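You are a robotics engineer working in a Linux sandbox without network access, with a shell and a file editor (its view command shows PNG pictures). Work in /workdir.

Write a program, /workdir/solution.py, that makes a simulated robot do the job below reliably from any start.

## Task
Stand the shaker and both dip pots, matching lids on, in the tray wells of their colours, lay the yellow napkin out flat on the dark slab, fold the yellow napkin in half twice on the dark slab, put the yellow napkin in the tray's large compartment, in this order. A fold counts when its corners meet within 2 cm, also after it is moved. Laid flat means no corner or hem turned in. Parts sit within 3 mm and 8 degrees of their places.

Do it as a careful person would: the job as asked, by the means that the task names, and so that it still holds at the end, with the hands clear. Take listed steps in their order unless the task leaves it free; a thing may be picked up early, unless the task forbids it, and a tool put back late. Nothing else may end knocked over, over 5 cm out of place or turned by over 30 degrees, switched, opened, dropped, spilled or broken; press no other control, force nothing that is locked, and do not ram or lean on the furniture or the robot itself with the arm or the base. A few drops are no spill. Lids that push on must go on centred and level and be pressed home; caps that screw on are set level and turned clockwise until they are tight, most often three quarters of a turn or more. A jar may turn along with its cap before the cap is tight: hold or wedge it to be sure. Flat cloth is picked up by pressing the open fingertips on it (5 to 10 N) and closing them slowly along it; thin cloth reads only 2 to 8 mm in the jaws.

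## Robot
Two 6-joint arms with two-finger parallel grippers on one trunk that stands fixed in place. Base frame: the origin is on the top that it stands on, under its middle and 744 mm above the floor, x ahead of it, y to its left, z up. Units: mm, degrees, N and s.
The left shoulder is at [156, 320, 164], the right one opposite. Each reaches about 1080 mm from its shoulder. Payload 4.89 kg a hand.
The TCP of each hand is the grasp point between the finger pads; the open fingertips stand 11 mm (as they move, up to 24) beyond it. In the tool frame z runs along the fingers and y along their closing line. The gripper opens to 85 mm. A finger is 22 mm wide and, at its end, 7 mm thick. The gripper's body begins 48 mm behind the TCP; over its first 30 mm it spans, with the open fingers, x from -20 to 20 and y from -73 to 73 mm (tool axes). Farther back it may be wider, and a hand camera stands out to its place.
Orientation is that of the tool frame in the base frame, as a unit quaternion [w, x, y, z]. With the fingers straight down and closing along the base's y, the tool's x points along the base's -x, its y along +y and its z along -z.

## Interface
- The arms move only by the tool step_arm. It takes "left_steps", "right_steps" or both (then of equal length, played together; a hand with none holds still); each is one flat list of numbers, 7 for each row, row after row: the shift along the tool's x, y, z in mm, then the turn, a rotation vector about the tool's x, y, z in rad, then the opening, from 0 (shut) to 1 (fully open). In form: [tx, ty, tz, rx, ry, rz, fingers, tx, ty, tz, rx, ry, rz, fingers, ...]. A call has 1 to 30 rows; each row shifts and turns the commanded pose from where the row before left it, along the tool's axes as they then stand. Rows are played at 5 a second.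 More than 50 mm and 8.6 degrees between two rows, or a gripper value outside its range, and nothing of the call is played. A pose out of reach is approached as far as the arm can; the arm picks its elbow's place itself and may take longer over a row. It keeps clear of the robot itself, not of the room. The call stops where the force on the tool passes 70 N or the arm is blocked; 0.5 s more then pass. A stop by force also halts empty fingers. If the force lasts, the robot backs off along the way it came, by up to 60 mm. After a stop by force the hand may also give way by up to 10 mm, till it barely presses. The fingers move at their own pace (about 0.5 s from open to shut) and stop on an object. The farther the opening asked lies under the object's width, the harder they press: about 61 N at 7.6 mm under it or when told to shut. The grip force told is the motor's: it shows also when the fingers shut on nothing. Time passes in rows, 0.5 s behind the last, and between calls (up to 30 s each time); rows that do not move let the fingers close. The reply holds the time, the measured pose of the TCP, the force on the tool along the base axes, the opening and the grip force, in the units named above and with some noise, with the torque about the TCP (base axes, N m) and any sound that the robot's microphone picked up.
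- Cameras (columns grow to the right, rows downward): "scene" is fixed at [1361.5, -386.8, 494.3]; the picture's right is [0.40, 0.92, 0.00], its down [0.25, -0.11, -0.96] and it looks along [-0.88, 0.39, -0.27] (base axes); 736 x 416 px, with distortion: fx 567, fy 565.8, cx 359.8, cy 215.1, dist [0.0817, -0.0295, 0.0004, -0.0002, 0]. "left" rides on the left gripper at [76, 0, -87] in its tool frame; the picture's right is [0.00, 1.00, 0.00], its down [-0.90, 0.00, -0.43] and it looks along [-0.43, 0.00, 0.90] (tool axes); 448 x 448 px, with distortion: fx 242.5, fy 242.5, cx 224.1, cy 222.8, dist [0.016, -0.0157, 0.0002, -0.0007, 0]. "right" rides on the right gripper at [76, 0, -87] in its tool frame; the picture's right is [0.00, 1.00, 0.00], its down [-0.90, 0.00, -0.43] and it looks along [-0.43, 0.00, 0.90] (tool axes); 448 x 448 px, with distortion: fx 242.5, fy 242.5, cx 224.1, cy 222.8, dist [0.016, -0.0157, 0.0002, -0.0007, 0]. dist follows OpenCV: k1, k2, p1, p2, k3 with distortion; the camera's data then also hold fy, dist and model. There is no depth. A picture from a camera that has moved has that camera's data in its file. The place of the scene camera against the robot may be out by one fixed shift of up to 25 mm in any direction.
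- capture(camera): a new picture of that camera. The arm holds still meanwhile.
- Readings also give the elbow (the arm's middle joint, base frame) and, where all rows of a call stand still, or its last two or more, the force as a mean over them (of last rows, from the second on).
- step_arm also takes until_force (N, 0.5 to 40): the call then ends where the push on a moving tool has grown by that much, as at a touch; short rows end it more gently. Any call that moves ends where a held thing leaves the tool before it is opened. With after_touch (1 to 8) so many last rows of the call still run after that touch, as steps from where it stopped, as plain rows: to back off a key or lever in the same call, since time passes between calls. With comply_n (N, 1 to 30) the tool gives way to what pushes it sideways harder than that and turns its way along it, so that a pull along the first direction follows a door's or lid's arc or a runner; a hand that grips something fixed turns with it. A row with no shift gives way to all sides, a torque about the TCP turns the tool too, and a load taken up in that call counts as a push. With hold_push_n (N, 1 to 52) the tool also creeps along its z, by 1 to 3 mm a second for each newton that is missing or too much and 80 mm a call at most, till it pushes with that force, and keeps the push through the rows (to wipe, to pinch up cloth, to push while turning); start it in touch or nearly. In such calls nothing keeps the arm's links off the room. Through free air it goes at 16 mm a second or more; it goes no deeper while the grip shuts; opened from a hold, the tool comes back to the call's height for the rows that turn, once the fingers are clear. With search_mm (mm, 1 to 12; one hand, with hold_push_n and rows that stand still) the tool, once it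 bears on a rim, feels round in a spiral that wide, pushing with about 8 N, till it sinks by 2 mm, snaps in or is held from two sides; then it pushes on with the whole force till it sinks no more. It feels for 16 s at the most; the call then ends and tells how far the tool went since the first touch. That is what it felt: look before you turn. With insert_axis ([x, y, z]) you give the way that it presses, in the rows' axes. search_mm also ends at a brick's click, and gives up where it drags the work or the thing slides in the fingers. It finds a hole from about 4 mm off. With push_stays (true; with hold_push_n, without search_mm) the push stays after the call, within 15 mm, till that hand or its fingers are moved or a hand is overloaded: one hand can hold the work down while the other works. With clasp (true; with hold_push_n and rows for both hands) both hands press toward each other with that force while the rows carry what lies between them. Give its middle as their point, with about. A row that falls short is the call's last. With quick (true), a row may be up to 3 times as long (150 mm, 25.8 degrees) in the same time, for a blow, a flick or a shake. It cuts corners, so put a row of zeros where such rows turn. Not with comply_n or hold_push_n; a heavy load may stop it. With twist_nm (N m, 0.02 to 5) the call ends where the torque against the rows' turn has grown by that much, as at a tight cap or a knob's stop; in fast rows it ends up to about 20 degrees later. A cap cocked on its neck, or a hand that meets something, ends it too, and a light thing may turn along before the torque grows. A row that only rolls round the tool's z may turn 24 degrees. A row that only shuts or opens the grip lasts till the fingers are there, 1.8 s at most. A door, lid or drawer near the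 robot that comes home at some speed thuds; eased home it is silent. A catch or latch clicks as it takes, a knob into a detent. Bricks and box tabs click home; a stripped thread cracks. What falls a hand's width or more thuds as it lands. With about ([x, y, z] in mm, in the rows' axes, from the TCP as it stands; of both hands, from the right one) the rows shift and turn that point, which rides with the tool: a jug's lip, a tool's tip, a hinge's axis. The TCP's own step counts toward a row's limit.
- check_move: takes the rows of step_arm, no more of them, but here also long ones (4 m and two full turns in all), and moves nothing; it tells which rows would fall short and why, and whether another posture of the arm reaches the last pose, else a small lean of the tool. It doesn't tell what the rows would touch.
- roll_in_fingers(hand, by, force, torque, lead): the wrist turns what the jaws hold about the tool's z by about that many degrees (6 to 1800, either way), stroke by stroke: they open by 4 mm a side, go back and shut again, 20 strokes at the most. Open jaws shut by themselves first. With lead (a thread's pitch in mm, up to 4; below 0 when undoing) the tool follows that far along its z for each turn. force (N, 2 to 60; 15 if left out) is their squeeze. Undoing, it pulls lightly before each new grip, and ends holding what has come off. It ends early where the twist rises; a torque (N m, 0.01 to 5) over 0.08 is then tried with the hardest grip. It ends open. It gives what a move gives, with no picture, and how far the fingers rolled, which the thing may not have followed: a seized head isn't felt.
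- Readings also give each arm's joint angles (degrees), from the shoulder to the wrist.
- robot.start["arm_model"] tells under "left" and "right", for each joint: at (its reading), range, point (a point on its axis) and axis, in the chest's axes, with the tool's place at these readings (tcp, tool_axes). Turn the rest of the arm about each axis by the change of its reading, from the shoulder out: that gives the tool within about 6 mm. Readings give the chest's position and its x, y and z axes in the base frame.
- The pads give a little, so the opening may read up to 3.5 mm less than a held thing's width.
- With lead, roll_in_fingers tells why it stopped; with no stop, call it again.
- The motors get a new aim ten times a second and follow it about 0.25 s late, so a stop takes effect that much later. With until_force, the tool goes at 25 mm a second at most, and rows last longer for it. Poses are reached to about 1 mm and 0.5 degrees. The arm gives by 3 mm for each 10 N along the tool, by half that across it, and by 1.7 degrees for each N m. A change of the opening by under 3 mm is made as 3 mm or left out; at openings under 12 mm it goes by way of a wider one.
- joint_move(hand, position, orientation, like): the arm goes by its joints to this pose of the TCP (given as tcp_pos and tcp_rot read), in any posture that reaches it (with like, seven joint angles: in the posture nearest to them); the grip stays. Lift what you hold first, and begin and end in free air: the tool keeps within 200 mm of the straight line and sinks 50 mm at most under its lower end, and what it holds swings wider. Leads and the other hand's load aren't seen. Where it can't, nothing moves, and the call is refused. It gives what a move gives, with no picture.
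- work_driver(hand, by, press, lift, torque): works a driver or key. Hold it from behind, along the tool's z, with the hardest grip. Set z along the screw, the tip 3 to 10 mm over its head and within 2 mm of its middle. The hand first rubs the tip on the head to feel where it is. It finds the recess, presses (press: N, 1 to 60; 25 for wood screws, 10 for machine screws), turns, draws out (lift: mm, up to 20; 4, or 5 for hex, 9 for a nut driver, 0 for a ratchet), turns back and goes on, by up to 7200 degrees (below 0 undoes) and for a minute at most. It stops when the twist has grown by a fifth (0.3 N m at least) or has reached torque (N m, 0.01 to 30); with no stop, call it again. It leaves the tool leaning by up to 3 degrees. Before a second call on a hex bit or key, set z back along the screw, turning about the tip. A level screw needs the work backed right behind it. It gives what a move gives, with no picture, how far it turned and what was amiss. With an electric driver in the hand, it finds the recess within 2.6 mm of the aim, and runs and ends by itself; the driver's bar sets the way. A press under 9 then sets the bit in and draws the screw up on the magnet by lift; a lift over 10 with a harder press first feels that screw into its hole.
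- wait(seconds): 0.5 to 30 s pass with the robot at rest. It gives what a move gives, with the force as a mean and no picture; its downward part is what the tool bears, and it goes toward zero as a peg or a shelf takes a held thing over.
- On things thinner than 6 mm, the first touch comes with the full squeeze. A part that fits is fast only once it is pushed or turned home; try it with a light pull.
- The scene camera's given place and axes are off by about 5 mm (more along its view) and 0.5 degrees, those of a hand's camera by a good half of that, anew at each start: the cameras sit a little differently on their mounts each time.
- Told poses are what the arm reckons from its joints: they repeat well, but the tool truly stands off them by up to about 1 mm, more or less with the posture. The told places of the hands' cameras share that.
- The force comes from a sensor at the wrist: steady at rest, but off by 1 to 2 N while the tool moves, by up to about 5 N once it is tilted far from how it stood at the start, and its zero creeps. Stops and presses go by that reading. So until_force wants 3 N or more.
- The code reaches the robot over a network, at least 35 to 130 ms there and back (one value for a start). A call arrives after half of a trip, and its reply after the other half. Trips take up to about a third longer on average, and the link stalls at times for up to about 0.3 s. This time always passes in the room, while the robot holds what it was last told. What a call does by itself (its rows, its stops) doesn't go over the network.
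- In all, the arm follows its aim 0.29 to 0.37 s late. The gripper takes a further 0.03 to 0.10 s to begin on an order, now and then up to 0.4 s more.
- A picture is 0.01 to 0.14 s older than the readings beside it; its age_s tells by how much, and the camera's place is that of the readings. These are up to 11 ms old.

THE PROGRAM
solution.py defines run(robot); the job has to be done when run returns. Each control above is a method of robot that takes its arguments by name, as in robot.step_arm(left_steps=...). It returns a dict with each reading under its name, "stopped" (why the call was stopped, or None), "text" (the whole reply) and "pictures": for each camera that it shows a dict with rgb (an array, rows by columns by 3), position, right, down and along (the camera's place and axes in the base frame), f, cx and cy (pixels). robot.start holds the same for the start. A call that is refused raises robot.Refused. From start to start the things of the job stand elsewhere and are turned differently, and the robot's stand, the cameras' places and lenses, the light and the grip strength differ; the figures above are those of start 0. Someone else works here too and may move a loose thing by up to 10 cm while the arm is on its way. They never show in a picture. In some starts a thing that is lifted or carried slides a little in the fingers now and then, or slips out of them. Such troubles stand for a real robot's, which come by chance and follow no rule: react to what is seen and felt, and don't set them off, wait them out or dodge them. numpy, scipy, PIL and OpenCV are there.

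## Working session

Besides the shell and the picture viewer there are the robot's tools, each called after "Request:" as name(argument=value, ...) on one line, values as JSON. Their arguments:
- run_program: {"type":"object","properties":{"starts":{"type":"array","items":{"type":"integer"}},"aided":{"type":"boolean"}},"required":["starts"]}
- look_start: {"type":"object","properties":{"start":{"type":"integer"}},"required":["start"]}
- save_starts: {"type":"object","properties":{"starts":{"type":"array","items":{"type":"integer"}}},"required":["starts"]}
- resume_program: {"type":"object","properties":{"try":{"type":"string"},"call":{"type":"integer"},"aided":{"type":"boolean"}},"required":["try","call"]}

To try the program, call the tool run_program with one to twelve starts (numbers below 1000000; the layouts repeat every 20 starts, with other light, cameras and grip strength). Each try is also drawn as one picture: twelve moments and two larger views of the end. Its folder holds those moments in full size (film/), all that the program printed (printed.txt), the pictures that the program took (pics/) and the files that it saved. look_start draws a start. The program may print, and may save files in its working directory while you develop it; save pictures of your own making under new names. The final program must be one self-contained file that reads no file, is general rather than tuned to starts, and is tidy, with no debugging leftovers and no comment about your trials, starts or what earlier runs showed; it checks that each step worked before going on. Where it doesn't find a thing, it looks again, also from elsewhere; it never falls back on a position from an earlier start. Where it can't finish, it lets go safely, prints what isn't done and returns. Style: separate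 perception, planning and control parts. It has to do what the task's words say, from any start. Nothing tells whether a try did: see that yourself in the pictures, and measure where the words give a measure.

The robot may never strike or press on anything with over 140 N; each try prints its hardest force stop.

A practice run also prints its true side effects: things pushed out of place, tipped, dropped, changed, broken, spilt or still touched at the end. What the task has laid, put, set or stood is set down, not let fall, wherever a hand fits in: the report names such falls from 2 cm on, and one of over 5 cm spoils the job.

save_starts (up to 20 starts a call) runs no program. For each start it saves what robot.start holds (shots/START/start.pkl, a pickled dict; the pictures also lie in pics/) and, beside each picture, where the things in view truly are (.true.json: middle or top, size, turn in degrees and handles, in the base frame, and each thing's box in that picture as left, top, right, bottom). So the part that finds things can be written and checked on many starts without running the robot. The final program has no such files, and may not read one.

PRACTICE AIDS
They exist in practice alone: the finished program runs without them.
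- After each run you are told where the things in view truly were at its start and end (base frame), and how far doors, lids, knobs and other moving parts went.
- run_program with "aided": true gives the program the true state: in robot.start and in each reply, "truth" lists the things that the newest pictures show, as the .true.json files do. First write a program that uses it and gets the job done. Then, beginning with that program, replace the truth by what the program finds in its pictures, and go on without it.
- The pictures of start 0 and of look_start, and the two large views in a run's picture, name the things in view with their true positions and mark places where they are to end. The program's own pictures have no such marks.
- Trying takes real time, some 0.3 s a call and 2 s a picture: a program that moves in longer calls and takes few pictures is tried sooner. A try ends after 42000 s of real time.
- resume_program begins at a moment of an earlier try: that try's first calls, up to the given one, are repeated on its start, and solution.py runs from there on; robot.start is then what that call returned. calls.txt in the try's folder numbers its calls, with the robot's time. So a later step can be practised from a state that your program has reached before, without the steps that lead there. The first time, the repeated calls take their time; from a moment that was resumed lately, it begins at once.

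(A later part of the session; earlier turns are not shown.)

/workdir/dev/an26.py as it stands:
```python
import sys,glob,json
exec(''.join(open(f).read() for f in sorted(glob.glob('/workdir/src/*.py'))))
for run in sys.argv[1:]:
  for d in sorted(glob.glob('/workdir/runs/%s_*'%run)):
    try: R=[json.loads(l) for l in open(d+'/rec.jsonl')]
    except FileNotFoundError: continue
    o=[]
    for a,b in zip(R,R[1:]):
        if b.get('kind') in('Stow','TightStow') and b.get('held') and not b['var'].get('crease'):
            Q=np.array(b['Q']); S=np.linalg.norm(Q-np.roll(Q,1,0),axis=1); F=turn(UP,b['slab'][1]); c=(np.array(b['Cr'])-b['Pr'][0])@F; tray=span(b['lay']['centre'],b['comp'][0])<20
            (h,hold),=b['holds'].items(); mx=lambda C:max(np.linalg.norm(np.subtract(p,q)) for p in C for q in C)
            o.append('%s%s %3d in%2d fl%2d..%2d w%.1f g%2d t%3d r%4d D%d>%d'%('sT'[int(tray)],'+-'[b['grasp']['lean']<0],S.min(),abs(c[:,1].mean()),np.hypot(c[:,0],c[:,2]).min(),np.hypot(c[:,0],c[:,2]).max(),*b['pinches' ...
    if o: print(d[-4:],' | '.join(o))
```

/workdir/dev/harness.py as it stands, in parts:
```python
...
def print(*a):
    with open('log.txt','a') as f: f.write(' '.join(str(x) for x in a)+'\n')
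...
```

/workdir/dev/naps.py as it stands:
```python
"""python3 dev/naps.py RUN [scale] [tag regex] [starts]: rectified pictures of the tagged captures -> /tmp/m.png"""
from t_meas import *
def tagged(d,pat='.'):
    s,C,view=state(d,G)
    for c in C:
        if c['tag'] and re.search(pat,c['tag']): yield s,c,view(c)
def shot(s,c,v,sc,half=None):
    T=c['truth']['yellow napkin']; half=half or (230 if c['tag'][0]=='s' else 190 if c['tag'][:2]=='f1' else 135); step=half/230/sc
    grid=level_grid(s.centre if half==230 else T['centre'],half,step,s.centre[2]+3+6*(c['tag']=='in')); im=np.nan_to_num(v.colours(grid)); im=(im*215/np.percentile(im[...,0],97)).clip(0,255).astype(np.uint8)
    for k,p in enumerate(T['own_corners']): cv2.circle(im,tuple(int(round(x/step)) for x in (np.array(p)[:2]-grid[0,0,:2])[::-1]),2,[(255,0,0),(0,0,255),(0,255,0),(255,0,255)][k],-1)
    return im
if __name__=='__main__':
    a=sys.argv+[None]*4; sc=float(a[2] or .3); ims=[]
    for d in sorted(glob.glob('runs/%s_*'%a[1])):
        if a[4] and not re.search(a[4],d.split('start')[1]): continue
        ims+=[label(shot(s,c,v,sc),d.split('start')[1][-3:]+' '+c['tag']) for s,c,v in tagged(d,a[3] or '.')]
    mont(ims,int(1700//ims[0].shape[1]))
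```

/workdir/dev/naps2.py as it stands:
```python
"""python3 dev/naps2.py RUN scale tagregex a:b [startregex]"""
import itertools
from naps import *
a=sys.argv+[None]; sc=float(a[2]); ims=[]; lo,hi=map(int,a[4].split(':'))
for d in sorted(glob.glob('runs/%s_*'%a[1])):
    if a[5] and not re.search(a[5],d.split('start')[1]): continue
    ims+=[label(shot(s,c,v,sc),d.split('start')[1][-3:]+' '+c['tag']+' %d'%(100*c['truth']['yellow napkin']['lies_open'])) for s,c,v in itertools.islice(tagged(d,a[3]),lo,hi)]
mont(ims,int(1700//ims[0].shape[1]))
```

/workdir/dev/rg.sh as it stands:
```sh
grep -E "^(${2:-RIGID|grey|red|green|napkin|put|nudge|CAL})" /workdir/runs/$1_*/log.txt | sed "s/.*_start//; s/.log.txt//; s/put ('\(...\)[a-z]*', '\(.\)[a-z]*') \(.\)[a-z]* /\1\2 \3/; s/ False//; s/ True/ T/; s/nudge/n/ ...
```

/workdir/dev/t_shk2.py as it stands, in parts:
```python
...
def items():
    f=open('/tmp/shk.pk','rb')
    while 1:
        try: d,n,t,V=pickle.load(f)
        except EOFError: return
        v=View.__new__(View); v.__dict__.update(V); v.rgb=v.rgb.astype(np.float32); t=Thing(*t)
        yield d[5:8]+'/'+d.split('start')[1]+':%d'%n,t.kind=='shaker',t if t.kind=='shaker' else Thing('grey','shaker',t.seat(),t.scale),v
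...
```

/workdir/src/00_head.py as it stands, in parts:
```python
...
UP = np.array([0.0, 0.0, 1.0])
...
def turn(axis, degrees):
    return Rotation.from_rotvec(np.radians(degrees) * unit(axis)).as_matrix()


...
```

Request:
run_program(starts=[2881,2903,2924,2946,2968,2989,3010,3031,3052,3073,3097,3118], aided=true)

```text
start 2881: the program ran to its end; ended at 1374 s after 607 calls; force stops 0; side effects: none; picture: runs/042_start2881/film.png
truly, at the start (base frame, mm): bamboo tasting tray middle [312.0, 471.0, 7.0], turned -170.0 degrees; salsa pot middle [359.0, -258.0, 18.0], turned -30.0 degrees; salsa pot lid middle [431.0, -149.0, 10.0], turned -138.0 degrees; guacamole pot middle [449.0, -336.0, 18.0], turned 132.0 degrees; guacamole pot lid middle [229.0, -128.0, 10.0], turned 9.0 degrees; pepper shaker middle [188.0, -247.0, 27.0], turned 53.0 degrees; yellow napkin middle [213.0, 129.0, 2.0], its own corners [[220.0, 231.0, -2.0], [353.0, 276.0, -3.0], [281.0, 181.0, 0.0], [160.0, -44.0, -3.0]], 43% lying open; dark slab top [284.0, 98.0, -3.0], turned -92.0 degrees; tray's large compartment top [304.0, 514.0, 3.0], turned -170.0 degrees
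truly, at the end (base frame, mm): bamboo tasting tray middle [312.0, 472.0, 7.0], turned -170.0 degrees; salsa pot middle [407.0, 373.0, 24.0], turned -44.0 degrees; salsa pot lid middle [407.0, 374.0, 51.0], turned -132.0 degrees; guacamole pot middle [257.0, 345.0, 24.0], turned 109.0 degrees; guacamole pot lid middle [257.0, 344.0, 51.0], turned -42.0 degrees; pepper shaker middle [332.0, 358.0, 32.0], turned -157.0 degrees; yellow napkin middle [291.0, 518.0, 9.0], its own corners [[229.0, 431.0, 5.0], [236.0, 427.0, 6.0], [238.0, 430.0, 5.0], [240.0, 424.0, 3.0]], 21% lying open; dark slab top [284.0, 98.0, -3.0], turned -92.0 degrees; tray's large compartment top [304.0, 515.0, 3.0], turned -170.0 degrees

start 2903: the program ran to its end; ended at 1514 s after 634 calls; force stops 0; side effects: none; picture: runs/042_start2903/film.png
truly, at the start (base frame, mm): bamboo tasting tray middle [333.0, 426.0, 7.0], turned 80.0 degrees; salsa pot middle [157.0, -191.0, 18.0], turned -175.0 degrees; salsa pot lid middle [303.0, -176.0, 10.0], turned 78.0 degrees; guacamole pot middle [440.0, -232.0, 18.0], turned -1.0 degrees; guacamole pot lid middle [411.0, -432.0, 10.0], turned 34.0 degrees; pepper shaker middle [313.0, -323.0, 28.0], turned 124.0 degrees; yellow napkin middle [249.0, 75.0, 1.0], its own corners [[246.0, 177.0, -3.0], [375.0, 234.0, -4.0], [313.0, 133.0, -1.0], [217.0, -102.0, -3.0]], 44% lying open; dark slab top [300.0, 54.0, -4.0], turned -93.0 degrees; tray's large compartment top [380.0, 419.0, 2.0], turned 80.0 degrees
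truly, at the end (base frame, mm): bamboo tasting tray middle [333.0, 426.0, 7.0], turned 81.0 degrees; salsa pot middle [197.0, 365.0, 25.0], turned 95.0 degrees; salsa pot lid middle [198.0, 364.0, 54.0], turned 54.0 degrees; guacamole pot middle [223.0, 528.0, 25.0], turned -51.0 degrees; guacamole pot lid middle [224.0, 528.0, 54.0], turned -146.0 degrees; pepper shaker middle [210.0, 446.0, 34.0], turned 74.0 degrees; yellow napkin middle [392.0, 415.0, 8.0], its own corners [[316.0, 494.0, 14.0], [311.0, 488.0, 11.0], [316.0, 490.0, 20.0], [320.0, 473.0, 7.0]], 21% lying open; dark slab top [300.0, 54.0, -4.0], turned -93.0 degrees; tray's large compartment top [380.0, 418.0, 2.0], turned 81.0 degrees

start 2924: the program ran to its end; ended at 2577 s after 1000 calls; force stops 0; side effects: none; picture: runs/042_start2924/film.png
truly, at the start (base frame, mm): bamboo tasting tray middle [379.0, 457.0, 5.0], turned 152.0 degrees; salsa pot middle [67.0, -159.0, 17.0], turned -101.0 degrees; salsa pot lid middle [173.0, -348.0, 9.0], turned -137.0 degrees; guacamole pot middle [434.0, -200.0, 17.0], turned -57.0 degrees; guacamole pot lid middle [344.0, -374.0, 9.0], turned 150.0 degrees; pepper shaker middle [221.0, -188.0, 26.0], turned -128.0 degrees; yellow napkin middle [263.0, 79.0, 1.0], its own corners [[278.0, 180.0, -4.0], [415.0, 213.0, -4.0], [336.0, 127.0, -2.0], [199.0, -89.0, -4.0]], 43% lying open; dark slab top [307.0, 65.0, -5.0], turned -96.0 degrees; tray's large compartment top [400.0, 498.0, 1.0], turned 152.0 degrees
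truly, at the end (base frame, mm): bamboo tasting tray middle [382.0, 457.0, 5.0], turned 152.0 degrees; salsa pot middle [395.0, 313.0, 23.0], turned 118.0 degrees; salsa pot lid middle [395.0, 312.0, 51.0], turned 119.0 degrees; guacamole pot middle [254.0, 388.0, 23.0], turned -128.0 degrees; guacamole pot lid middle [190.0, -42.0, 9.0], turned -120.0 degrees; pepper shaker middle [324.0, 350.0, 32.0], turned 121.0 degrees; yellow napkin middle [403.0, 499.0, 5.0], its own corners [[508.0, 542.0, 8.0], [506.0, 528.0, 14.0], [505.0, 525.0, 2.0], [504.0, 522.0, 3.0]], 26% lying open; dark slab top [307.0, 65.0, -5.0], turned -96.0 degrees; tray's large compartment top [403.0, 498.0, 1.0], turned 152.0 degrees

start 2946: the program ran to its end; ended at 1299 s after 605 calls; force stops 0; side effects: none; picture: runs/042_start2946/film.png
truly, at the start (base frame, mm): bamboo tasting tray middle [334.0, 441.0, -1.0], turned 90.0 degrees; salsa pot middle [436.0, -158.0, 10.0], turned 157.0 degrees; salsa pot lid middle [182.0, -325.0, 3.0], turned -112.0 degrees; guacamole pot middle [258.0, -238.0, 10.0], turned -60.0 degrees; guacamole pot lid middle [206.0, -137.0, 3.0], turned 31.0 degrees; pepper shaker middle [453.0, -391.0, 18.0], turned 62.0 degrees; yellow napkin middle [376.0, 109.0, -4.0], its own corners [[390.0, 211.0, -9.0], [526.0, 248.0, -9.0], [449.0, 157.0, -7.0], [314.0, -60.0, -8.0]], 43% lying open; dark slab top [340.0, 89.0, -10.0], turned -96.0 degrees; tray's large compartment top [375.0, 441.0, -4.0], turned 90.0 degrees
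truly, at the end (base frame, mm): bamboo tasting tray middle [334.0, 441.0, -1.0], turned 90.0 degrees; salsa pot middle [223.0, 369.0, 15.0], turned 58.0 degrees; salsa pot lid middle [223.0, 368.0, 41.0], turned -91.0 degrees; guacamole pot middle [226.0, 513.0, 15.0], turned -160.0 degrees; guacamole pot lid middle [226.0, 512.0, 41.0], turned -89.0 degrees; pepper shaker middle [225.0, 440.0, 24.0], turned -28.0 degrees; yellow napkin middle [382.0, 454.0, -2.0], its own corners [[447.0, 370.0, -1.0], [442.0, 369.0, -4.0], [439.0, 369.0, -3.0], [448.0, 370.0, -3.0]], 25% lying open; dark slab top [340.0, 89.0, -10.0], turned -96.0 degrees; tray's large compartment top [375.0, 441.0, -4.0], turned 90.0 degrees

start 2968: the program ran to its end; ended at 1236 s after 579 calls; force stops 0; side effects: none; picture: runs/042_start2968/film.png
truly, at the start (base frame, mm): bamboo tasting tray middle [325.0, 463.0, 6.0], turned 74.0 degrees; salsa pot middle [343.0, -161.0, 17.0], turned 150.0 degrees; salsa pot lid middle [449.0, -137.0, 9.0], turned -31.0 degrees; guacamole pot middle [418.0, -297.0, 17.0], turned -87.0 degrees; guacamole pot lid middle [231.0, -295.0, 9.0], turned 124.0 degrees; pepper shaker middle [242.0, -121.0, 26.0], turned -90.0 degrees; yellow napkin middle [215.0, 146.0, 1.0], its own corners [[201.0, 247.0, -3.0], [324.0, 317.0, -4.0], [272.0, 211.0, -2.0], [199.0, -32.0, -3.0]], 43% lying open; dark slab top [298.0, 112.0, -4.0], turned -92.0 degrees; tray's large compartment top [368.0, 451.0, 2.0], turned 74.0 degrees
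truly, at the end (base frame, mm): bamboo tasting tray middle [325.0, 463.0, 6.0], turned 74.0 degrees; salsa pot middle [191.0, 422.0, 23.0], turned 163.0 degrees; salsa pot lid middle [192.0, 421.0, 50.0], turned 13.0 degrees; guacamole pot middle [233.0, 570.0, 23.0], turned 82.0 degrees; guacamole pot lid middle [234.0, 570.0, 50.0], turned -94.0 degrees; pepper shaker middle [210.0, 495.0, 32.0], turned -170.0 degrees; yellow napkin middle [373.0, 457.0, 6.0], its own corners [[409.0, 356.0, 8.0], [437.0, 370.0, 6.0], [424.0, 370.0, 14.0], [411.0, 354.0, 5.0]], 27% lying open; dark slab top [298.0, 112.0, -4.0], turned -92.0 degrees; tray's large compartment top [367.0, 451.0, 2.0], turned 74.0 degrees

start 2989: the program ran to its end; ended at 1413 s after 629 calls; force stops 0; side effects: none; picture: runs/042_start2989/film.png
truly, at the start (base frame, mm): bamboo tasting tray middle [323.0, 432.0, 1.0], turned -102.0 degrees; salsa pot middle [409.0, -265.0, 12.0], turned -143.0 degrees; salsa pot lid middle [321.0, -407.0, 4.0], turned 134.0 degrees; guacamole pot middle [431.0, -389.0, 12.0], turned 157.0 degrees; guacamole pot lid middle [156.0, -314.0, 4.0], turned 41.0 degrees; pepper shaker middle [313.0, -288.0, 21.0], turned 127.0 degrees; yellow napkin middle [323.0, 13.0, -4.0], its own corners [[328.0, 116.0, -9.0], [461.0, 162.0, -9.0], [391.0, 68.0, -7.0], [277.0, -161.0, -8.0]], 43% lying open; dark slab top [313.0, 25.0, -10.0], turned -96.0 degrees; tray's large compartment top [278.0, 441.0, -3.0], turned -102.0 degrees
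truly, at the end (base frame, mm): bamboo tasting tray middle [323.0, 432.0, 1.0], turned -102.0 degrees; salsa pot middle [457.0, 484.0, 18.0], turned 138.0 degrees; salsa pot lid middle [456.0, 482.0, 46.0], turned 161.0 degrees; guacamole pot middle [424.0, 329.0, 18.0], turned -53.0 degrees; guacamole pot lid middle [424.0, 328.0, 46.0], turned -47.0 degrees; pepper shaker middle [441.0, 407.0, 27.0], turned -73.0 degrees; yellow napkin middle [277.0, 432.0, 0.0], its own corners [[331.0, 343.0, -3.0], [340.0, 341.0, 0.0], [339.0, 342.0, 1.0], [334.0, 342.0, 4.0]], 26% lying open; dark slab top [313.0, 25.0, -10.0], turned -96.0 degrees; tray's large compartment top [278.0, 441.0, -3.0], turned -102.0 degrees

start 3010: the program ran to its end; ended at 1318 s after 615 calls; force stops 0; side effects: none; picture: runs/042_start3010/film.png
truly, at the start (base frame, mm): bamboo tasting tray middle [306.0, 363.0, 6.0], turned -110.0 degrees; salsa pot middle [397.0, -259.0, 17.0], turned 119.0 degrees; salsa pot lid middle [184.0, -294.0, 10.0], turned 80.0 degrees; guacamole pot middle [274.0, -501.0, 17.0], turned -17.0 degrees; guacamole pot lid middle [94.0, -301.0, 10.0], turned 21.0 degrees; pepper shaker middle [197.0, -217.0, 25.0], turned -144.0 degrees; yellow napkin middle [241.0, 12.0, 2.0], its own corners [[254.0, 113.0, -2.0], [391.0, 150.0, -3.0], [313.0, 59.0, 0.0], [179.0, -157.0, -2.0]], 43% lying open; dark slab top [268.0, 3.0, -3.0], turned -99.0 degrees; tray's large compartment top [266.0, 377.0, 3.0], turned -110.0 degrees
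truly, at the end (base frame, mm): bamboo tasting tray middle [304.0, 364.0, 6.0], turned -110.0 degrees; salsa pot middle [435.0, 393.0, 23.0], turned 93.0 degrees; salsa pot lid middle [435.0, 392.0, 49.0], turned 145.0 degrees; guacamole pot middle [383.0, 257.0, 23.0], turned -70.0 degrees; guacamole pot lid middle [383.0, 257.0, 49.0], turned -17.0 degrees; pepper shaker middle [409.0, 325.0, 31.0], turned -140.0 degrees; yellow napkin middle [264.0, 382.0, 6.0], its own corners [[164.0, 341.0, 4.0], [163.0, 340.0, 3.0], [167.0, 337.0, 10.0], [161.0, 340.0, 10.0]], 26% lying open; dark slab top [268.0, 3.0, -3.0], turned -99.0 degrees; tray's large compartment top [265.0, 379.0, 3.0], turned -110.0 degrees

start 3031: the program ran to its end; ended at 1237 s after 614 calls; force stops 0; side effects: none; picture: runs/042_start3031/film.png
truly, at the start (base frame, mm): bamboo tasting tray middle [334.0, 465.0, 5.0], turned 174.0 degrees; salsa pot middle [438.0, -195.0, 16.0], turned 172.0 degrees; salsa pot lid middle [189.0, -321.0, 9.0], turned 140.0 degrees; guacamole pot middle [287.0, -283.0, 16.0], turned 73.0 degrees; guacamole pot lid middle [249.0, -433.0, 9.0], turned 157.0 degrees; pepper shaker middle [76.0, -198.0, 25.0], turned 138.0 degrees; yellow napkin middle [251.0, 64.0, 1.0], its own corners [[278.0, 162.0, -3.0], [419.0, 180.0, -4.0], [329.0, 101.0, -2.0], [168.0, -95.0, -3.0]], 43% lying open; dark slab top [282.0, 66.0, -5.0], turned -95.0 degrees; tray's large compartment top [339.0, 507.0, 1.0], turned 174.0 degrees
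truly, at the end (base frame, mm): bamboo tasting tray middle [334.0, 465.0, 5.0], turned 174.0 degrees; salsa pot middle [397.0, 343.0, 22.0], turned 123.0 degrees; salsa pot lid middle [396.0, 342.0, 48.0], turned -4.0 degrees; guacamole pot middle [247.0, 359.0, 22.0], turned 74.0 degrees; guacamole pot lid middle [248.0, 358.0, 48.0], turned 67.0 degrees; pepper shaker middle [321.0, 351.0, 30.0], turned 108.0 degrees; yellow napkin middle [327.0, 503.0, 4.0], its own corners [[410.0, 569.0, 3.0], [408.0, 577.0, 3.0], [403.0, 573.0, 12.0], [410.0, 574.0, 2.0]], 26% lying open; dark slab top [282.0, 66.0, -5.0], turned -95.0 degrees; tray's large compartment top [339.0, 507.0, 1.0], turned 174.0 degrees

start 3052: the program ran to its end; ended at 1225 s after 557 calls; force stops 0; side effects: none; picture: runs/042_start3052/film.png
truly, at the start (base frame, mm): bamboo tasting tray middle [336.0, 546.0, 2.0], turned -148.0 degrees; salsa pot middle [465.0, -173.0, 13.0], turned 68.0 degrees; salsa pot lid middle [124.0, -119.0, 6.0], turned 42.0 degrees; guacamole pot middle [268.0, -163.0, 13.0], turned -88.0 degrees; guacamole pot lid middle [370.0, -119.0, 6.0], turned 81.0 degrees; pepper shaker middle [114.0, -239.0, 22.0], turned 132.0 degrees; yellow napkin middle [297.0, 162.0, -2.0], its own corners [[301.0, 264.0, -6.0], [434.0, 312.0, -7.0], [365.0, 216.0, -5.0], [252.0, -12.0, -6.0]], 44% lying open; dark slab top [312.0, 144.0, -8.0], turned -92.0 degrees; tray's large compartment top [312.0, 583.0, -2.0], turned -148.0 degrees
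truly, at the end (base frame, mm): bamboo tasting tray middle [347.0, 540.0, 2.0], turned -148.0 degrees; salsa pot middle [471.0, 482.0, 19.0], turned -163.0 degrees; salsa pot lid middle [470.0, 482.0, 46.0], turned 96.0 degrees; guacamole pot middle [342.0, 401.0, 19.0], turned -158.0 degrees; guacamole pot lid middle [342.0, 401.0, 46.0], turned 70.0 degrees; pepper shaker middle [406.0, 441.0, 28.0], turned 112.0 degrees; yellow napkin middle [310.0, 587.0, 1.0], its own corners [[413.0, 568.0, -1.0], [417.0, 564.0, 0.0], [418.0, 567.0, 0.0], [415.0, 565.0, 2.0]], 26% lying open; dark slab top [312.0, 144.0, -8.0], turned -92.0 degrees; tray's large compartment top [324.0, 577.0, -2.0], turned -148.0 degrees

start 3073: the program ran to its end; ended at 1148 s after 519 calls; force stops 0; side effects: none; picture: runs/042_start3073/film.png
truly, at the start (base frame, mm): bamboo tasting tray middle [364.0, 396.0, 8.0], turned -101.0 degrees; salsa pot middle [449.0, -210.0, 19.0], turned -144.0 degrees; salsa pot lid middle [438.0, -312.0, 12.0], turned 104.0 degrees; guacamole pot middle [206.0, -325.0, 19.0], turned 92.0 degrees; guacamole pot lid middle [338.0, -356.0, 12.0], turned 180.0 degrees; pepper shaker middle [298.0, -211.0, 28.0], turned -28.0 degrees; yellow napkin middle [279.0, 48.0, 4.0], its own corners [[284.0, 149.0, 0.0], [417.0, 197.0, -1.0], [347.0, 100.0, 1.0], [229.0, -125.0, 0.0]], 43% lying open; dark slab top [303.0, 20.0, -1.0], turned -93.0 degrees; tray's large compartment top [321.0, 404.0, 4.0], turned -101.0 degrees
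truly, at the end (base frame, mm): bamboo tasting tray middle [364.0, 396.0, 8.0], turned -101.0 degrees; salsa pot middle [493.0, 448.0, 25.0], turned -14.0 degrees; salsa pot lid middle [492.0, 448.0, 52.0], turned 41.0 degrees; guacamole pot middle [461.0, 299.0, 25.0], turned -38.0 degrees; guacamole pot lid middle [461.0, 299.0, 52.0], turned 135.0 degrees; pepper shaker middle [478.0, 374.0, 34.0], turned 84.0 degrees; yellow napkin middle [327.0, 408.0, 8.0], its own corners [[416.0, 464.0, 6.0], [415.0, 460.0, 5.0], [421.0, 466.0, 16.0], [424.0, 462.0, 8.0]], 27% lying open; dark slab top [303.0, 20.0, -1.0], turned -93.0 degrees; tray's large compartment top [321.0, 404.0, 4.0], turned -101.0 degrees

start 3097: the program ran to its end; ended at 1159 s after 546 calls; force stops 0; side effects: none; picture: runs/042_start3097/film.png
truly, at the start (base frame, mm): bamboo tasting tray middle [309.0, 521.0, 10.0], turned -163.0 degrees; salsa pot middle [453.0, -133.0, 22.0], turned 13.0 degrees; salsa pot lid middle [322.0, -253.0, 14.0], turned -34.0 degrees; guacamole pot middle [422.0, -266.0, 22.0], turned 103.0 degrees; guacamole pot lid middle [316.0, -126.0, 14.0], turned -119.0 degrees; pepper shaker middle [215.0, -125.0, 32.0], turned 0.0 degrees; yellow napkin middle [300.0, 144.0, 5.0], its own corners [[304.0, 246.0, 1.0], [436.0, 295.0, 0.0], [368.0, 197.0, 2.0], [252.0, -30.0, 1.0]], 43% lying open; dark slab top [324.0, 117.0, 0.0], turned -93.0 degrees; tray's large compartment top [295.0, 567.0, 6.0], turned -163.0 degrees
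truly, at the end (base frame, mm): bamboo tasting tray middle [309.0, 521.0, 10.0], turned -163.0 degrees; salsa pot middle [424.0, 426.0, 29.0], turned 3.0 degrees; salsa pot lid middle [424.0, 425.0, 58.0], turned -29.0 degrees; guacamole pot middle [268.0, 377.0, 29.0], turned 2.0 degrees; guacamole pot lid middle [270.0, 377.0, 58.0], turned -73.0 degrees; pepper shaker middle [347.0, 401.0, 38.0], turned -90.0 degrees; yellow napkin middle [291.0, 556.0, 11.0], its own corners [[330.0, 656.0, 7.0], [331.0, 656.0, 14.0], [327.0, 657.0, 13.0], [332.0, 652.0, 16.0]], 26% lying open; dark slab top [324.0, 117.0, 0.0], turned -93.0 degrees; tray's large compartment top [295.0, 567.0, 6.0], turned -163.0 degrees

start 3118: the program ran to its end; ended at 2667 s after 1059 calls; force stops 0; side effects: none; picture: runs/042_start3118/film.png
truly, at the start (base frame, mm): bamboo tasting tray middle [356.0, 391.0, 1.0], turned 94.0 degrees; salsa pot middle [228.0, -448.0, 11.0], turned 121.0 degrees; salsa pot lid middle [183.0, -323.0, 4.0], turned 97.0 degrees; guacamole pot middle [460.0, -287.0, 11.0], turned 51.0 degrees; guacamole pot lid middle [235.0, -241.0, 4.0], turned 2.0 degrees; pepper shaker middle [342.0, -363.0, 20.0], turned -177.0 degrees; yellow napkin middle [294.0, 39.0, -4.0], its own corners [[299.0, 141.0, -8.0], [431.0, 189.0, -9.0], [362.0, 92.0, -7.0], [245.0, -135.0, -8.0]], 43% lying open; dark slab top [318.0, 12.0, -9.0], turned -93.0 degrees; tray's large compartment top [400.0, 395.0, -3.0], turned 94.0 degrees
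truly, at the end (base frame, mm): bamboo tasting tray middle [356.0, 391.0, 1.0], turned 95.0 degrees; salsa pot middle [246.0, 306.0, 17.0], turned 40.0 degrees; salsa pot lid middle [296.0, 67.0, 4.0], turned -144.0 degrees; guacamole pot middle [235.0, 458.0, 17.0], turned 16.0 degrees; guacamole pot lid middle [235.0, -241.0, 4.0], turned 2.0 degrees; pepper shaker middle [240.0, 381.0, 26.0], turned 117.0 degrees; yellow napkin middle [401.0, 116.0, 1.0], its own corners [[475.0, 163.0, -9.0], [367.0, 96.0, -9.0], [211.0, 165.0, -9.0], [451.0, -34.0, -9.0]], 39% lying open; dark slab top [318.0, 12.0, -9.0], turned -93.0 degrees; tray's large compartment top [400.0, 394.0, -3.0], turned 95.0 degrees
```

```bash
cd /workdir; bash dev/rg.sh 042 "DROP|Trouble|put laid|TURN|RIGID|left" 900; grep -h LAB runs/042_*/log.txt
```

```text
2881: Trouble  the fingers didn't get round the red lid. | Trouble  let fall on pot. | DROP red lid cap 65 tilt 0 z 47 at [-170.  -77.] found (4.1, 13) astray | Trouble  a move stopped in row 2 (right hand)  the held thing left the tool; the commanded pose is now the measured one. | DROP green lid cap 81 tilt 0 z 0 at [-626.  195.] found (0.9, 0)  | left T | RIGID 0.1/z6/t0 2.1/z6/t0 0.8/z6/t0 1.0/z40/t0 1.0/z40/t0 |
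2903: Trouble  flipped. | DROP red lid cap 51 tilt 1 z 2 at [ -58. -238.] found (1.9, 0)  | Trouble  let fall on pot. | DROP green lid cap 75 tilt 0 z 52 at [-177.   62.] found (1.7, 0) astray | left T | RIGID 0.7/z6/t0 0.3/z6/t0 2.1/z6/t0 1.4/z44/t0 1.0/z44/t0 |
2924: Trouble  let fall on pot. | DROP red lid cap 65 tilt 0 z 49 at [-178.  -54.] found (0.7, 0) astray | Trouble  flipped. | DROP green lid cap 93 tilt 143 z 2 at [-465.  -69.] found (337.8, 0) astray | Trouble  the fingers didn't get round the green lid. | DROP green lid cap 116 tilt 143 z 2 at [-465.  -69.] found (342.6, 10) astray | Trouble  the fingers didn't get round the green lid. | DROP green lid cap 139 tilt 143 z 2 at [-464.  -70.] found (337.7, 0) astray | Trouble  the fingers didn't get round the green lid. | DROP green lid cap 161 tilt 143 z 1 at [-471.  -66.] found (340.8, 16) astray | Trouble  the fingers didn't get round the green lid. | DROP green lid cap 184 tilt 143 z 2 at [-465.  -68.] found (337.6, 0) astray | Trouble  the fingers didn't get round the green lid. | DROP green lid cap 206 tilt 143 z 1 at [-472.  -65.] found (336.3, 0) astray | Trouble  the fingers di
2946: Trouble  flipped. | DROP red lid cap 51 tilt 0 z 0 at [-144. -353.] found (0.4, 0)  | Trouble  let fall on pot. | DROP green lid cap 73 tilt 0 z 38 at [-146.   71.] found (1.3, 0)  | left T | RIGID 1.0/z6/t0 2.2/z6/t0 1.4/z6/t0 1.0/z38/t0 1.0/z38/t0 |
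2968: Trouble  let fall on pot. | DROP red lid cap 52 tilt 11 z 45 at [-161.  -78.] found (2.7, 0)  | Trouble  flipped. | DROP green lid cap 69 tilt 1 z 0 at [  57. -203.] found (1.4, 0)  | left T | RIGID 2.0/z6/t0 0.3/z6/t0 1.0/z6/t0 1.4/z41/t0 1.0/z41/t0 |
2989: Trouble  the fingers didn't get round the grey shaker. | Trouble  flipped. | DROP red lid cap 67 tilt 0 z 0 at [-209.  450.] found (1.1, 0)  | Trouble  let fall on pot. | DROP green lid cap 91 tilt 7 z 46 at [-167.   76.] found (2.7, 0)  | left T | RIGID 0.2/z7/t0 0.5/z6/t0 1.2/z6/t0 1.4/z43/t0 1.0/z43/t0 |
3010: Trouble  a move stopped in row 8 (right hand)  the held thing left the tool; the commanded pose is now the measured one. | Trouble  let fall on pot. | DROP red lid cap 65 tilt 17 z 41 at [-157.  -74.] found (2.4, 0)  | Trouble  flipped. | DROP green lid cap 85 tilt 0 z 1 at [-202.  204.] found (1.1, 0)  | left T | RIGID 1.1/z6/t0 2.0/z6/t0 1.2/z6/t0 1.0/z39/t0 0.0/z39/t0 |
3031: Trouble  flipped. | DROP red lid cap 51 tilt 1 z 0 at [-614.   86.] found (0.9, 0)  | Trouble  let fall on pot. | DROP green lid cap 66 tilt 0 z 46 at [-153.   69.] found (1.9, 0) astray | left T | RIGID 1.5/z6/t0 1.7/z6/t0 1.6/z6/t0 1.4/z40/t0 1.4/z40/t0 |
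3052: Trouble  the fingers didn't get round the red pot. | Trouble  let fall on pot. | DROP red lid cap 67 tilt 0 z 41 at [-159.  -80.] found (2.3, 0)  | Trouble  no clear way for the right arm. | DROP green lid cap 84 tilt 0 z 1 at [-619.  333.] found (2.2, 0)  | left T | RIGID 0.9/z6/t0 3.2/z6/t0 0.5/z6/t0 1.0/z41/t0 1.0/z41/t0 |
3073: Trouble  flipped. | DROP red lid cap 51 tilt 0 z 0 at [-247.  487.] found (0.5, 0)  | Trouble  let fall on pot. | DROP green lid cap 66 tilt 12 z 45 at [-156.   74.] found (0.9, 12) astray | left T | RIGID 0.8/z5/t0 0.5/z5/t0 2.7/z5/t0 1.0/z40/t0 0.0/z40/t0 |
3097: Trouble  let fall on pot. | DROP red lid cap 51 tilt 10 z 48 at [-173.  -83.] found (3.0, 0)  | Trouble  flipped. | DROP green lid cap 68 tilt 3 z 3 at [-323.   63.] found (2.9, 0)  | left T | RIGID 1.3/z6/t0 1.1/z6/t0 0.5/z6/t0 1.0/z44/t0 2.0/z44/t0 |
3118: Trouble  flipped. | DROP red lid cap 66 tilt 143 z 2 at [-204. -423.] found (352.7, 17) astray | Trouble  the fingers didn't get round the red lid. | DROP red lid cap 87 tilt 143 z 2 at [-204. -423.] found (353.5, 20) astray | Trouble  the fingers didn't get round the red lid. | DROP red lid cap 108 tilt 143 z 2 at [-204. -423.] found (353.4, 19) astray | Trouble  the fingers didn't get round the red lid. | DROP red lid cap 132 tilt 143 z 2 at [-204. -422.] found (352.8, 19) astray | Trouble  the fingers didn't get round the red lid. | DROP red lid cap 156 tilt 143 z 2 at [-205. -423.] found (352.5, 17) astray | Trouble  the fingers didn't get round the red lid. | DROP red lid cap 180 tilt 143 z 2 at [-205. -422.] found (352.1, 21) astray | Trouble  the fingers didn't get round the red lid. | DROP red lid cap 204 tilt 143 z 2 at [-204. -423.] found (353.0, 17) astray | Trouble  the

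LAB True 44.0 B19 C20 D20 E19 A19 B19 D19 A19 C20 E19 B19 E19 C20 A19 D20 B20 A20 E19 D19 C20
LAB False 44.0 D25 E18 A25 B25 C20 D20 A24 C20 E19 B21 D21 B21 E20 C21 A24 D21 C20 B21 A24 E20
LAB False 44.0 A25 B25 C25 D25 A25 A25 C25 A25 B25 D25 A25 D25 B25 A25 C24 A25
LAB False 44.0 A20 B23 D20 A24 B24 A24 D20 B21 B24 A23 A24 A24
LAB False 44.0 A26 B26 C26 D26 A26 A26 C26 A26 B26 D26 A26 D26 B26 A26 C26 A26
LAB False 44.0 B25 C23 D24 A25 B24 B25 D24 B25 C24 A24 B25 A24 C24 B24 D24 B24
LAB False 44.0 C24 D25 A25 B25 C25 C25 A25 C25 D25 B25 C25 B25 D25 C25 A25 C25
LAB False 44.0 B25 D25 A25 B25 D25 B25 A25 D25 D25 B25 B25 B24
LAB True 60.0 A24 A25 A25 A25
LAB False 60.0 B25 A24 B25 A24 B25 B25 B25 B25
LAB False 60.0 B24 D24 A24 B24 D24 B24 A25 D24 D24 B24 B25 B25
```

```bash
cd /workdir; python3 dev/naps2.py 042 .52 '^lab' 0:7 '2903|2946|2989'; cp /tmp/m.png /tmp/m1.png; python3 dev/naps2.py 042 .52 '^in' 0:1; python3 -c "
import cv2,numpy as np
a,b=cv2.imread('/tmp/m1.png'),cv2.imread('/tmp/m.png'); cv2.imwrite('/tmp/m.png',np.vstack([a,b]))"; python3 dev/an26.py 042; python3 dev/an23.py 042
```

```text
2881 T-  92 in34 fl13..23 w3.2 g25 t-15 r 102 D16>13
2903 T+  92 in43 fl 9..13 w2.8 g28 t  0 r  83 D12>22
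2924 T+ 152 in43 fl 8..21 w2.9 g68 t  0 r -21 D24>21
2946 T+ 147 in41 fl 9..16 w2.9 g77 t  0 r -84 D13>9
2968 T+ 157 in35 fl 8..27 w2.7 g89 t  0 r-103 D32>31
2989 T+ 147 in49 fl16..20 w2.8 g51 t 15 r -96 D18>9
3010 T+ 153 in33 fl14..20 w2.8 g63 t-30 r 102 D9>8
3031 T+ 150 in41 fl 6..14 w2.7 g58 t  0 r  -1 D9>12
3052 T+ 152 in54 fl10..20 w2.8 g87 t-15 r -54 D15>5
3073 T+ 158 in56 fl12..20 w2.8 g41 t  0 r -82 D21>13
3097 T+ 150 in58 fl10..18 w3.2 g24 t  0 r  20 D16>10
042 2881 2 -55 [0, 40]   11 pre  -5   5   0   0 | base   4  -1 |  -1,  5, 1   -2,  2, 3    0,  6, 7  max  9 b12 in13
042 2903 2 -55 [0, 40]   02 pre  -3   7   5   0 | base   2   0 |  -3,  8, 1    2,  7, 1   -2,  8, 6  max 10 b10 in22
042 2924 2 -55 [0, 10]   12 pre  -7   0   4   6 | base  -3   1 |  -6,  1, 0   14, -8, 1    9, -6,12  max 23 b22 in21
042 2946 2 -55 [0, 25]   11 pre  -3   1  -4   1 | base   0   0 |  -3,  2, 0    4, -2, 0    3,  1, 2  max  9 b10 in9
042 2968 2 -55 [-10, 0]  12 pre  -7   3   0   0 | base   6   8 |  -6,  4,-1   11,-14,-1    0,-11, 8  max 26 b29 in31
042 2989 2 -55 [0, 40]   11 pre   0   4   1   0 | base   3   0 |   2,  3, 1    1,  3, 2    0,  6, 2  max  6 b9 in10
042 3010 2 -55 [-10, 0]  21 pre   0   0  -1  -2 | base   1   1 |   0,  0, 1    8,  1, 3    2,  2, 4  max  9 b15 in9
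042 3031 2 -55 [0, 25]   02 pre  -6   7   4  -1 | base   3   0 |  -6,  8, 1    7,  5, 0    1,  0,15  max 17 b16 b16
042 3052 2 -55 [0, 10]   21 pre  -3   9   1   0 | base   3  -1 |  -2,  9, 0    0, 10, 1   -3, 12, 1  max 12 b12 in6
042 3073 2 -55 [-10, 0]  21 pre  -1   0  -1   2 | base   2  -1 |  -1,  1, 1    8,  3, 3    6,  6, 6  max 11 b12 in14
042 3097 2 -55 [0, 40]   11 pre   0   5   4   5 | base   4   1 |   0,  3, 5    0,  1, 5   -5,  5, 7  max 10 b14 in10
2 11 [ 2.  -2.7  4.4  5.   0.9  1.   2.9 13.3] [0.  2.9 3.  5.3 6.8 4.2 6.3 6. ]
```

View /tmp/m.png

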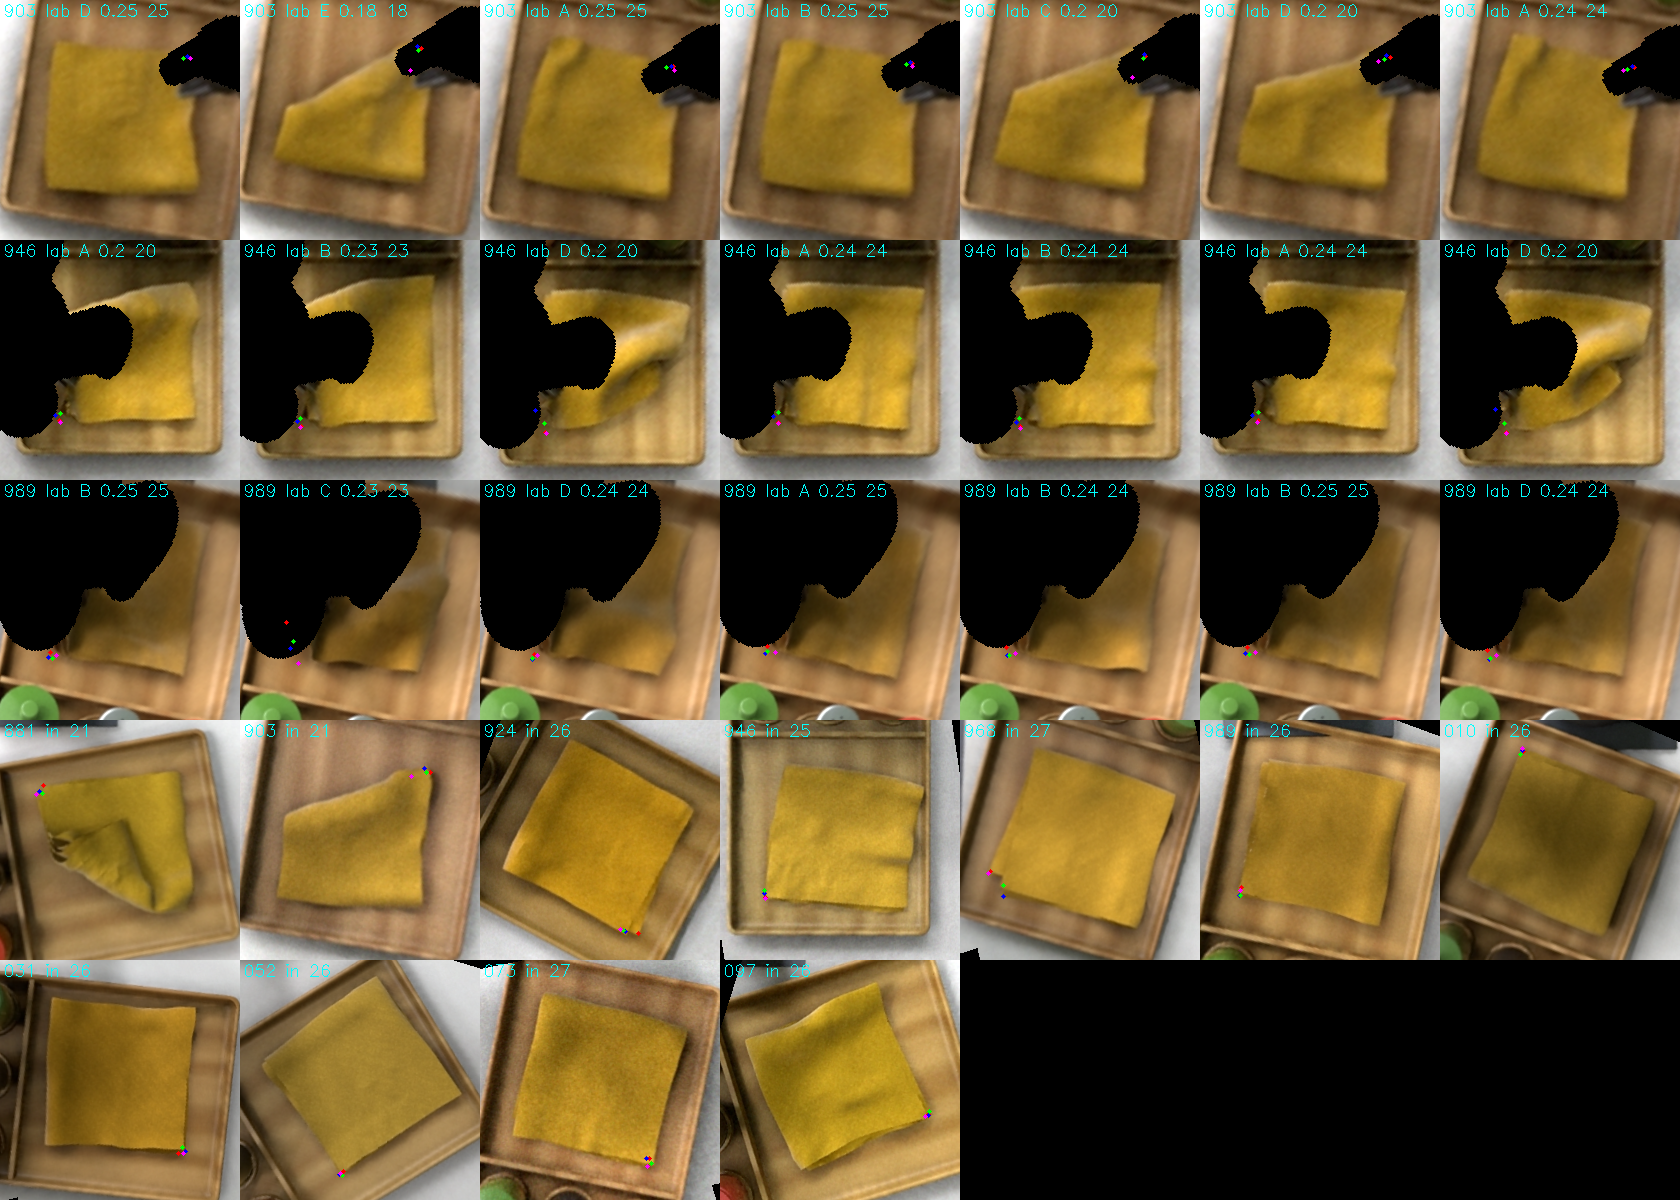

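```bash
cd /workdir; cat > dev/an27.py <<'EOF'
"""stow: missing corners in the lay frame (L loose, W wide top, T1 tail under L, T2)"""
import sys,glob,json
exec(''.join(open(f).read() for f in sorted(glob.glob('/workdir/src/*.py'))))
for run in sys.argv[1:]:
  for d in sorted(glob.glob('/workdir/runs/%s_*'%run)):
    try: R=[json.loads(l) for l in open(d+'/rec.jsonl')]
    except FileNotFoundError: continue
    for b in R:
        if b.get('kind') in('Stow','TightStow') and b.get('held'):
            lay=b['lay']; F=turn(UP,lay['yaw'])[:2,:2]; e=(np.array(lay['end'])-lay['centre'])[:2]@F; S=[1,np.sign(e[1])]; O=(np.array(b['outline'])-lay['centre'][:2])@F*S
            c=(np.array(b['Cr'])-b['Pr'][0])@turn(UP,b['slab'][1]); (h,hold),=b['holds'].items()
            P=[O[(O@s).argmax()] for s in((1,1),(1,-1),(-1,1),(-1,-1))]
            print(d[-4:],b['kind'][0],'+-'[b['grasp']['lean']<0],b['leans'],'in%d'%abs(c[:,1].mean()),*['%s %d'%(n,(160-p@s)/1.41) for n,p,s in zip(('L','W','T1','T2'),P,((1,1),(1,-1),(-1,1),(-1,-1)))],'x %d..%d y %d..%d'%(O[:,0].min(),O[:,0].max(),O[:,1].min(),O[:,1].max()),'open',b['open'],'judged',b['judged'])
EOF
python3 dev/an27.py 040 041 042
```

```text
2640 S + [0, 35] in47 L 3 W 35 T1 -4 T2 8 x -88..81 y -66..90 open 0.24 judged 4
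2642 S + [0, 35] in43 L 2 W 30 T1 -1 T2 6 x -89..78 y -67..88 open 0.24 judged 4
2645 S + [0, 35] in46 L 2 W 6 T1 1 T2 5 x -81..83 y -77..84 open 0.26 judged 4
2648 S + [0, 35] in43 L 12 W 14 T1 -15 T2 9 x -100..70 y -76..87 open 0.26 judged 4
2652 S + [0, 20] in45 L 3 W 16 T1 0 T2 8 x -83..83 y -72..83 open 0.25 judged 4
2656 S + [0, 35] in49 L 3 W 6 T1 1 T2 7 x -89..80 y -79..86 open 0.26 judged 4
2661 S + [0, 35] in45 L 11 W 40 T1 10 T2 10 x -86..77 y -70..76 open 0.21 judged 0
2667 S + [0, 0] in42 L -4 W 0 T1 7 T2 18 x -73..97 y -84..84 open 0.26 judged 4
2670 S + [0, 35] in36 L 5 W 44 T1 -8 T2 7 x -93..77 y -64..93 open 0.24 judged 0
2674 S + [0, 35] in42 L 8 W 2 T1 5 T2 6 x -87..79 y -83..82 open 0.26 judged 4
2679 S + [0, 20] in44 L 1 W 10 T1 3 T2 15 x -80..82 y -74..86 open 0.25 judged 4
2706 S + [0, 35] in52 L 13 W 12 T1 -3 T2 0 x -92..74 y -84..77 open 0.26 judged 4
2710 S + [0, 35] in37 L 8 W 50 T1 -11 T2 2 x -101..75 y -61..91 open 0.24 judged 0
2713 S + [0, 20] in35 L 0 W 7 T1 0 T2 4 x -84..83 y -75..88 open 0.26 judged 4
2715 S + [0, 0] in48 L -1 W 2 T1 0 T2 12 x -77..88 y -83..90 open 0.26 judged 4
2718 S + [20, 20] in49 L 6 W 12 T1 -4 T2 5 x -88..77 y -77..87 open 0.25 judged 4
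2724 S + [0, 35] in44 L 0 W 10 T1 1 T2 7 x -84..82 y -71..89 open 0.26 judged 4
2729 S + [20, 20] in51 L -8 W 14 T1 -7 T2 19 x -79..87 y -69..95 open 0.26 judged 4
2731 S + [20, 20] in38 L -2 W 6 T1 11 T2 5 x -82..85 y -75..87 open 0.26 judged 4
2734 S + [0, 35] in52 L 7 W 42 T1 -5 T2 12 x -97..76 y -52..85 open 0.22 judged 0
2737 S + [20, 20] in42 L 4 W 17 T1 -4 T2 10 x -83..85 y -72..88 open 0.25 judged 4
2881 S - [20, 20] in34 L 7 W 70 T1 6 T2 17 x -83..76 y -77..83 open 0.21 judged 0
2903 S + [0, 20] in43 L 11 W 11 T1 53 T2 -4 x -86..77 y -88..79 open 0.21 judged 0
2924 S + [0, 35] in43 L 2 W 5 T1 9 T2 3 x -84..79 y -82..84 open 0.26 judged 4
2946 S + [0, 35] in41 L 15 W 32 T1 -11 T2 4 x -110..66 y -69..91 open 0.25 judged 3
2968 S + [0, 35] in35 L 7 W 9 T1 -9 T2 0 x -96..82 y -78..88 open 0.27 judged 4
2989 S + [20, 20] in49 L 0 W 7 T1 0 T2 7 x -82..85 y -81..83 open 0.26 judged 4
3010 S + [0, 35] in33 L 5 W 8 T1 -1 T2 -1 x -89..80 y -82..81 open 0.26 judged 4
3031 S + [20, 20] in41 L 15 W 14 T1 -5 T2 -10 x -97..69 y -86..78 open 0.26 judged 4
3052 S + [20, 20] in54 L 4 W 9 T1 -3 T2 5 x -88..82 y -80..83 open 0.26 judged 4
3073 S + [0, 20] in56 L -1 W 3 T1 4 T2 5 x -81..93 y -81..87 open 0.27 judged 4
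3097 T + [20, 20] in58 L 14 W 9 T1 0 T2 6 x -94..81 y -90..79 open 0.26 judged 4
```

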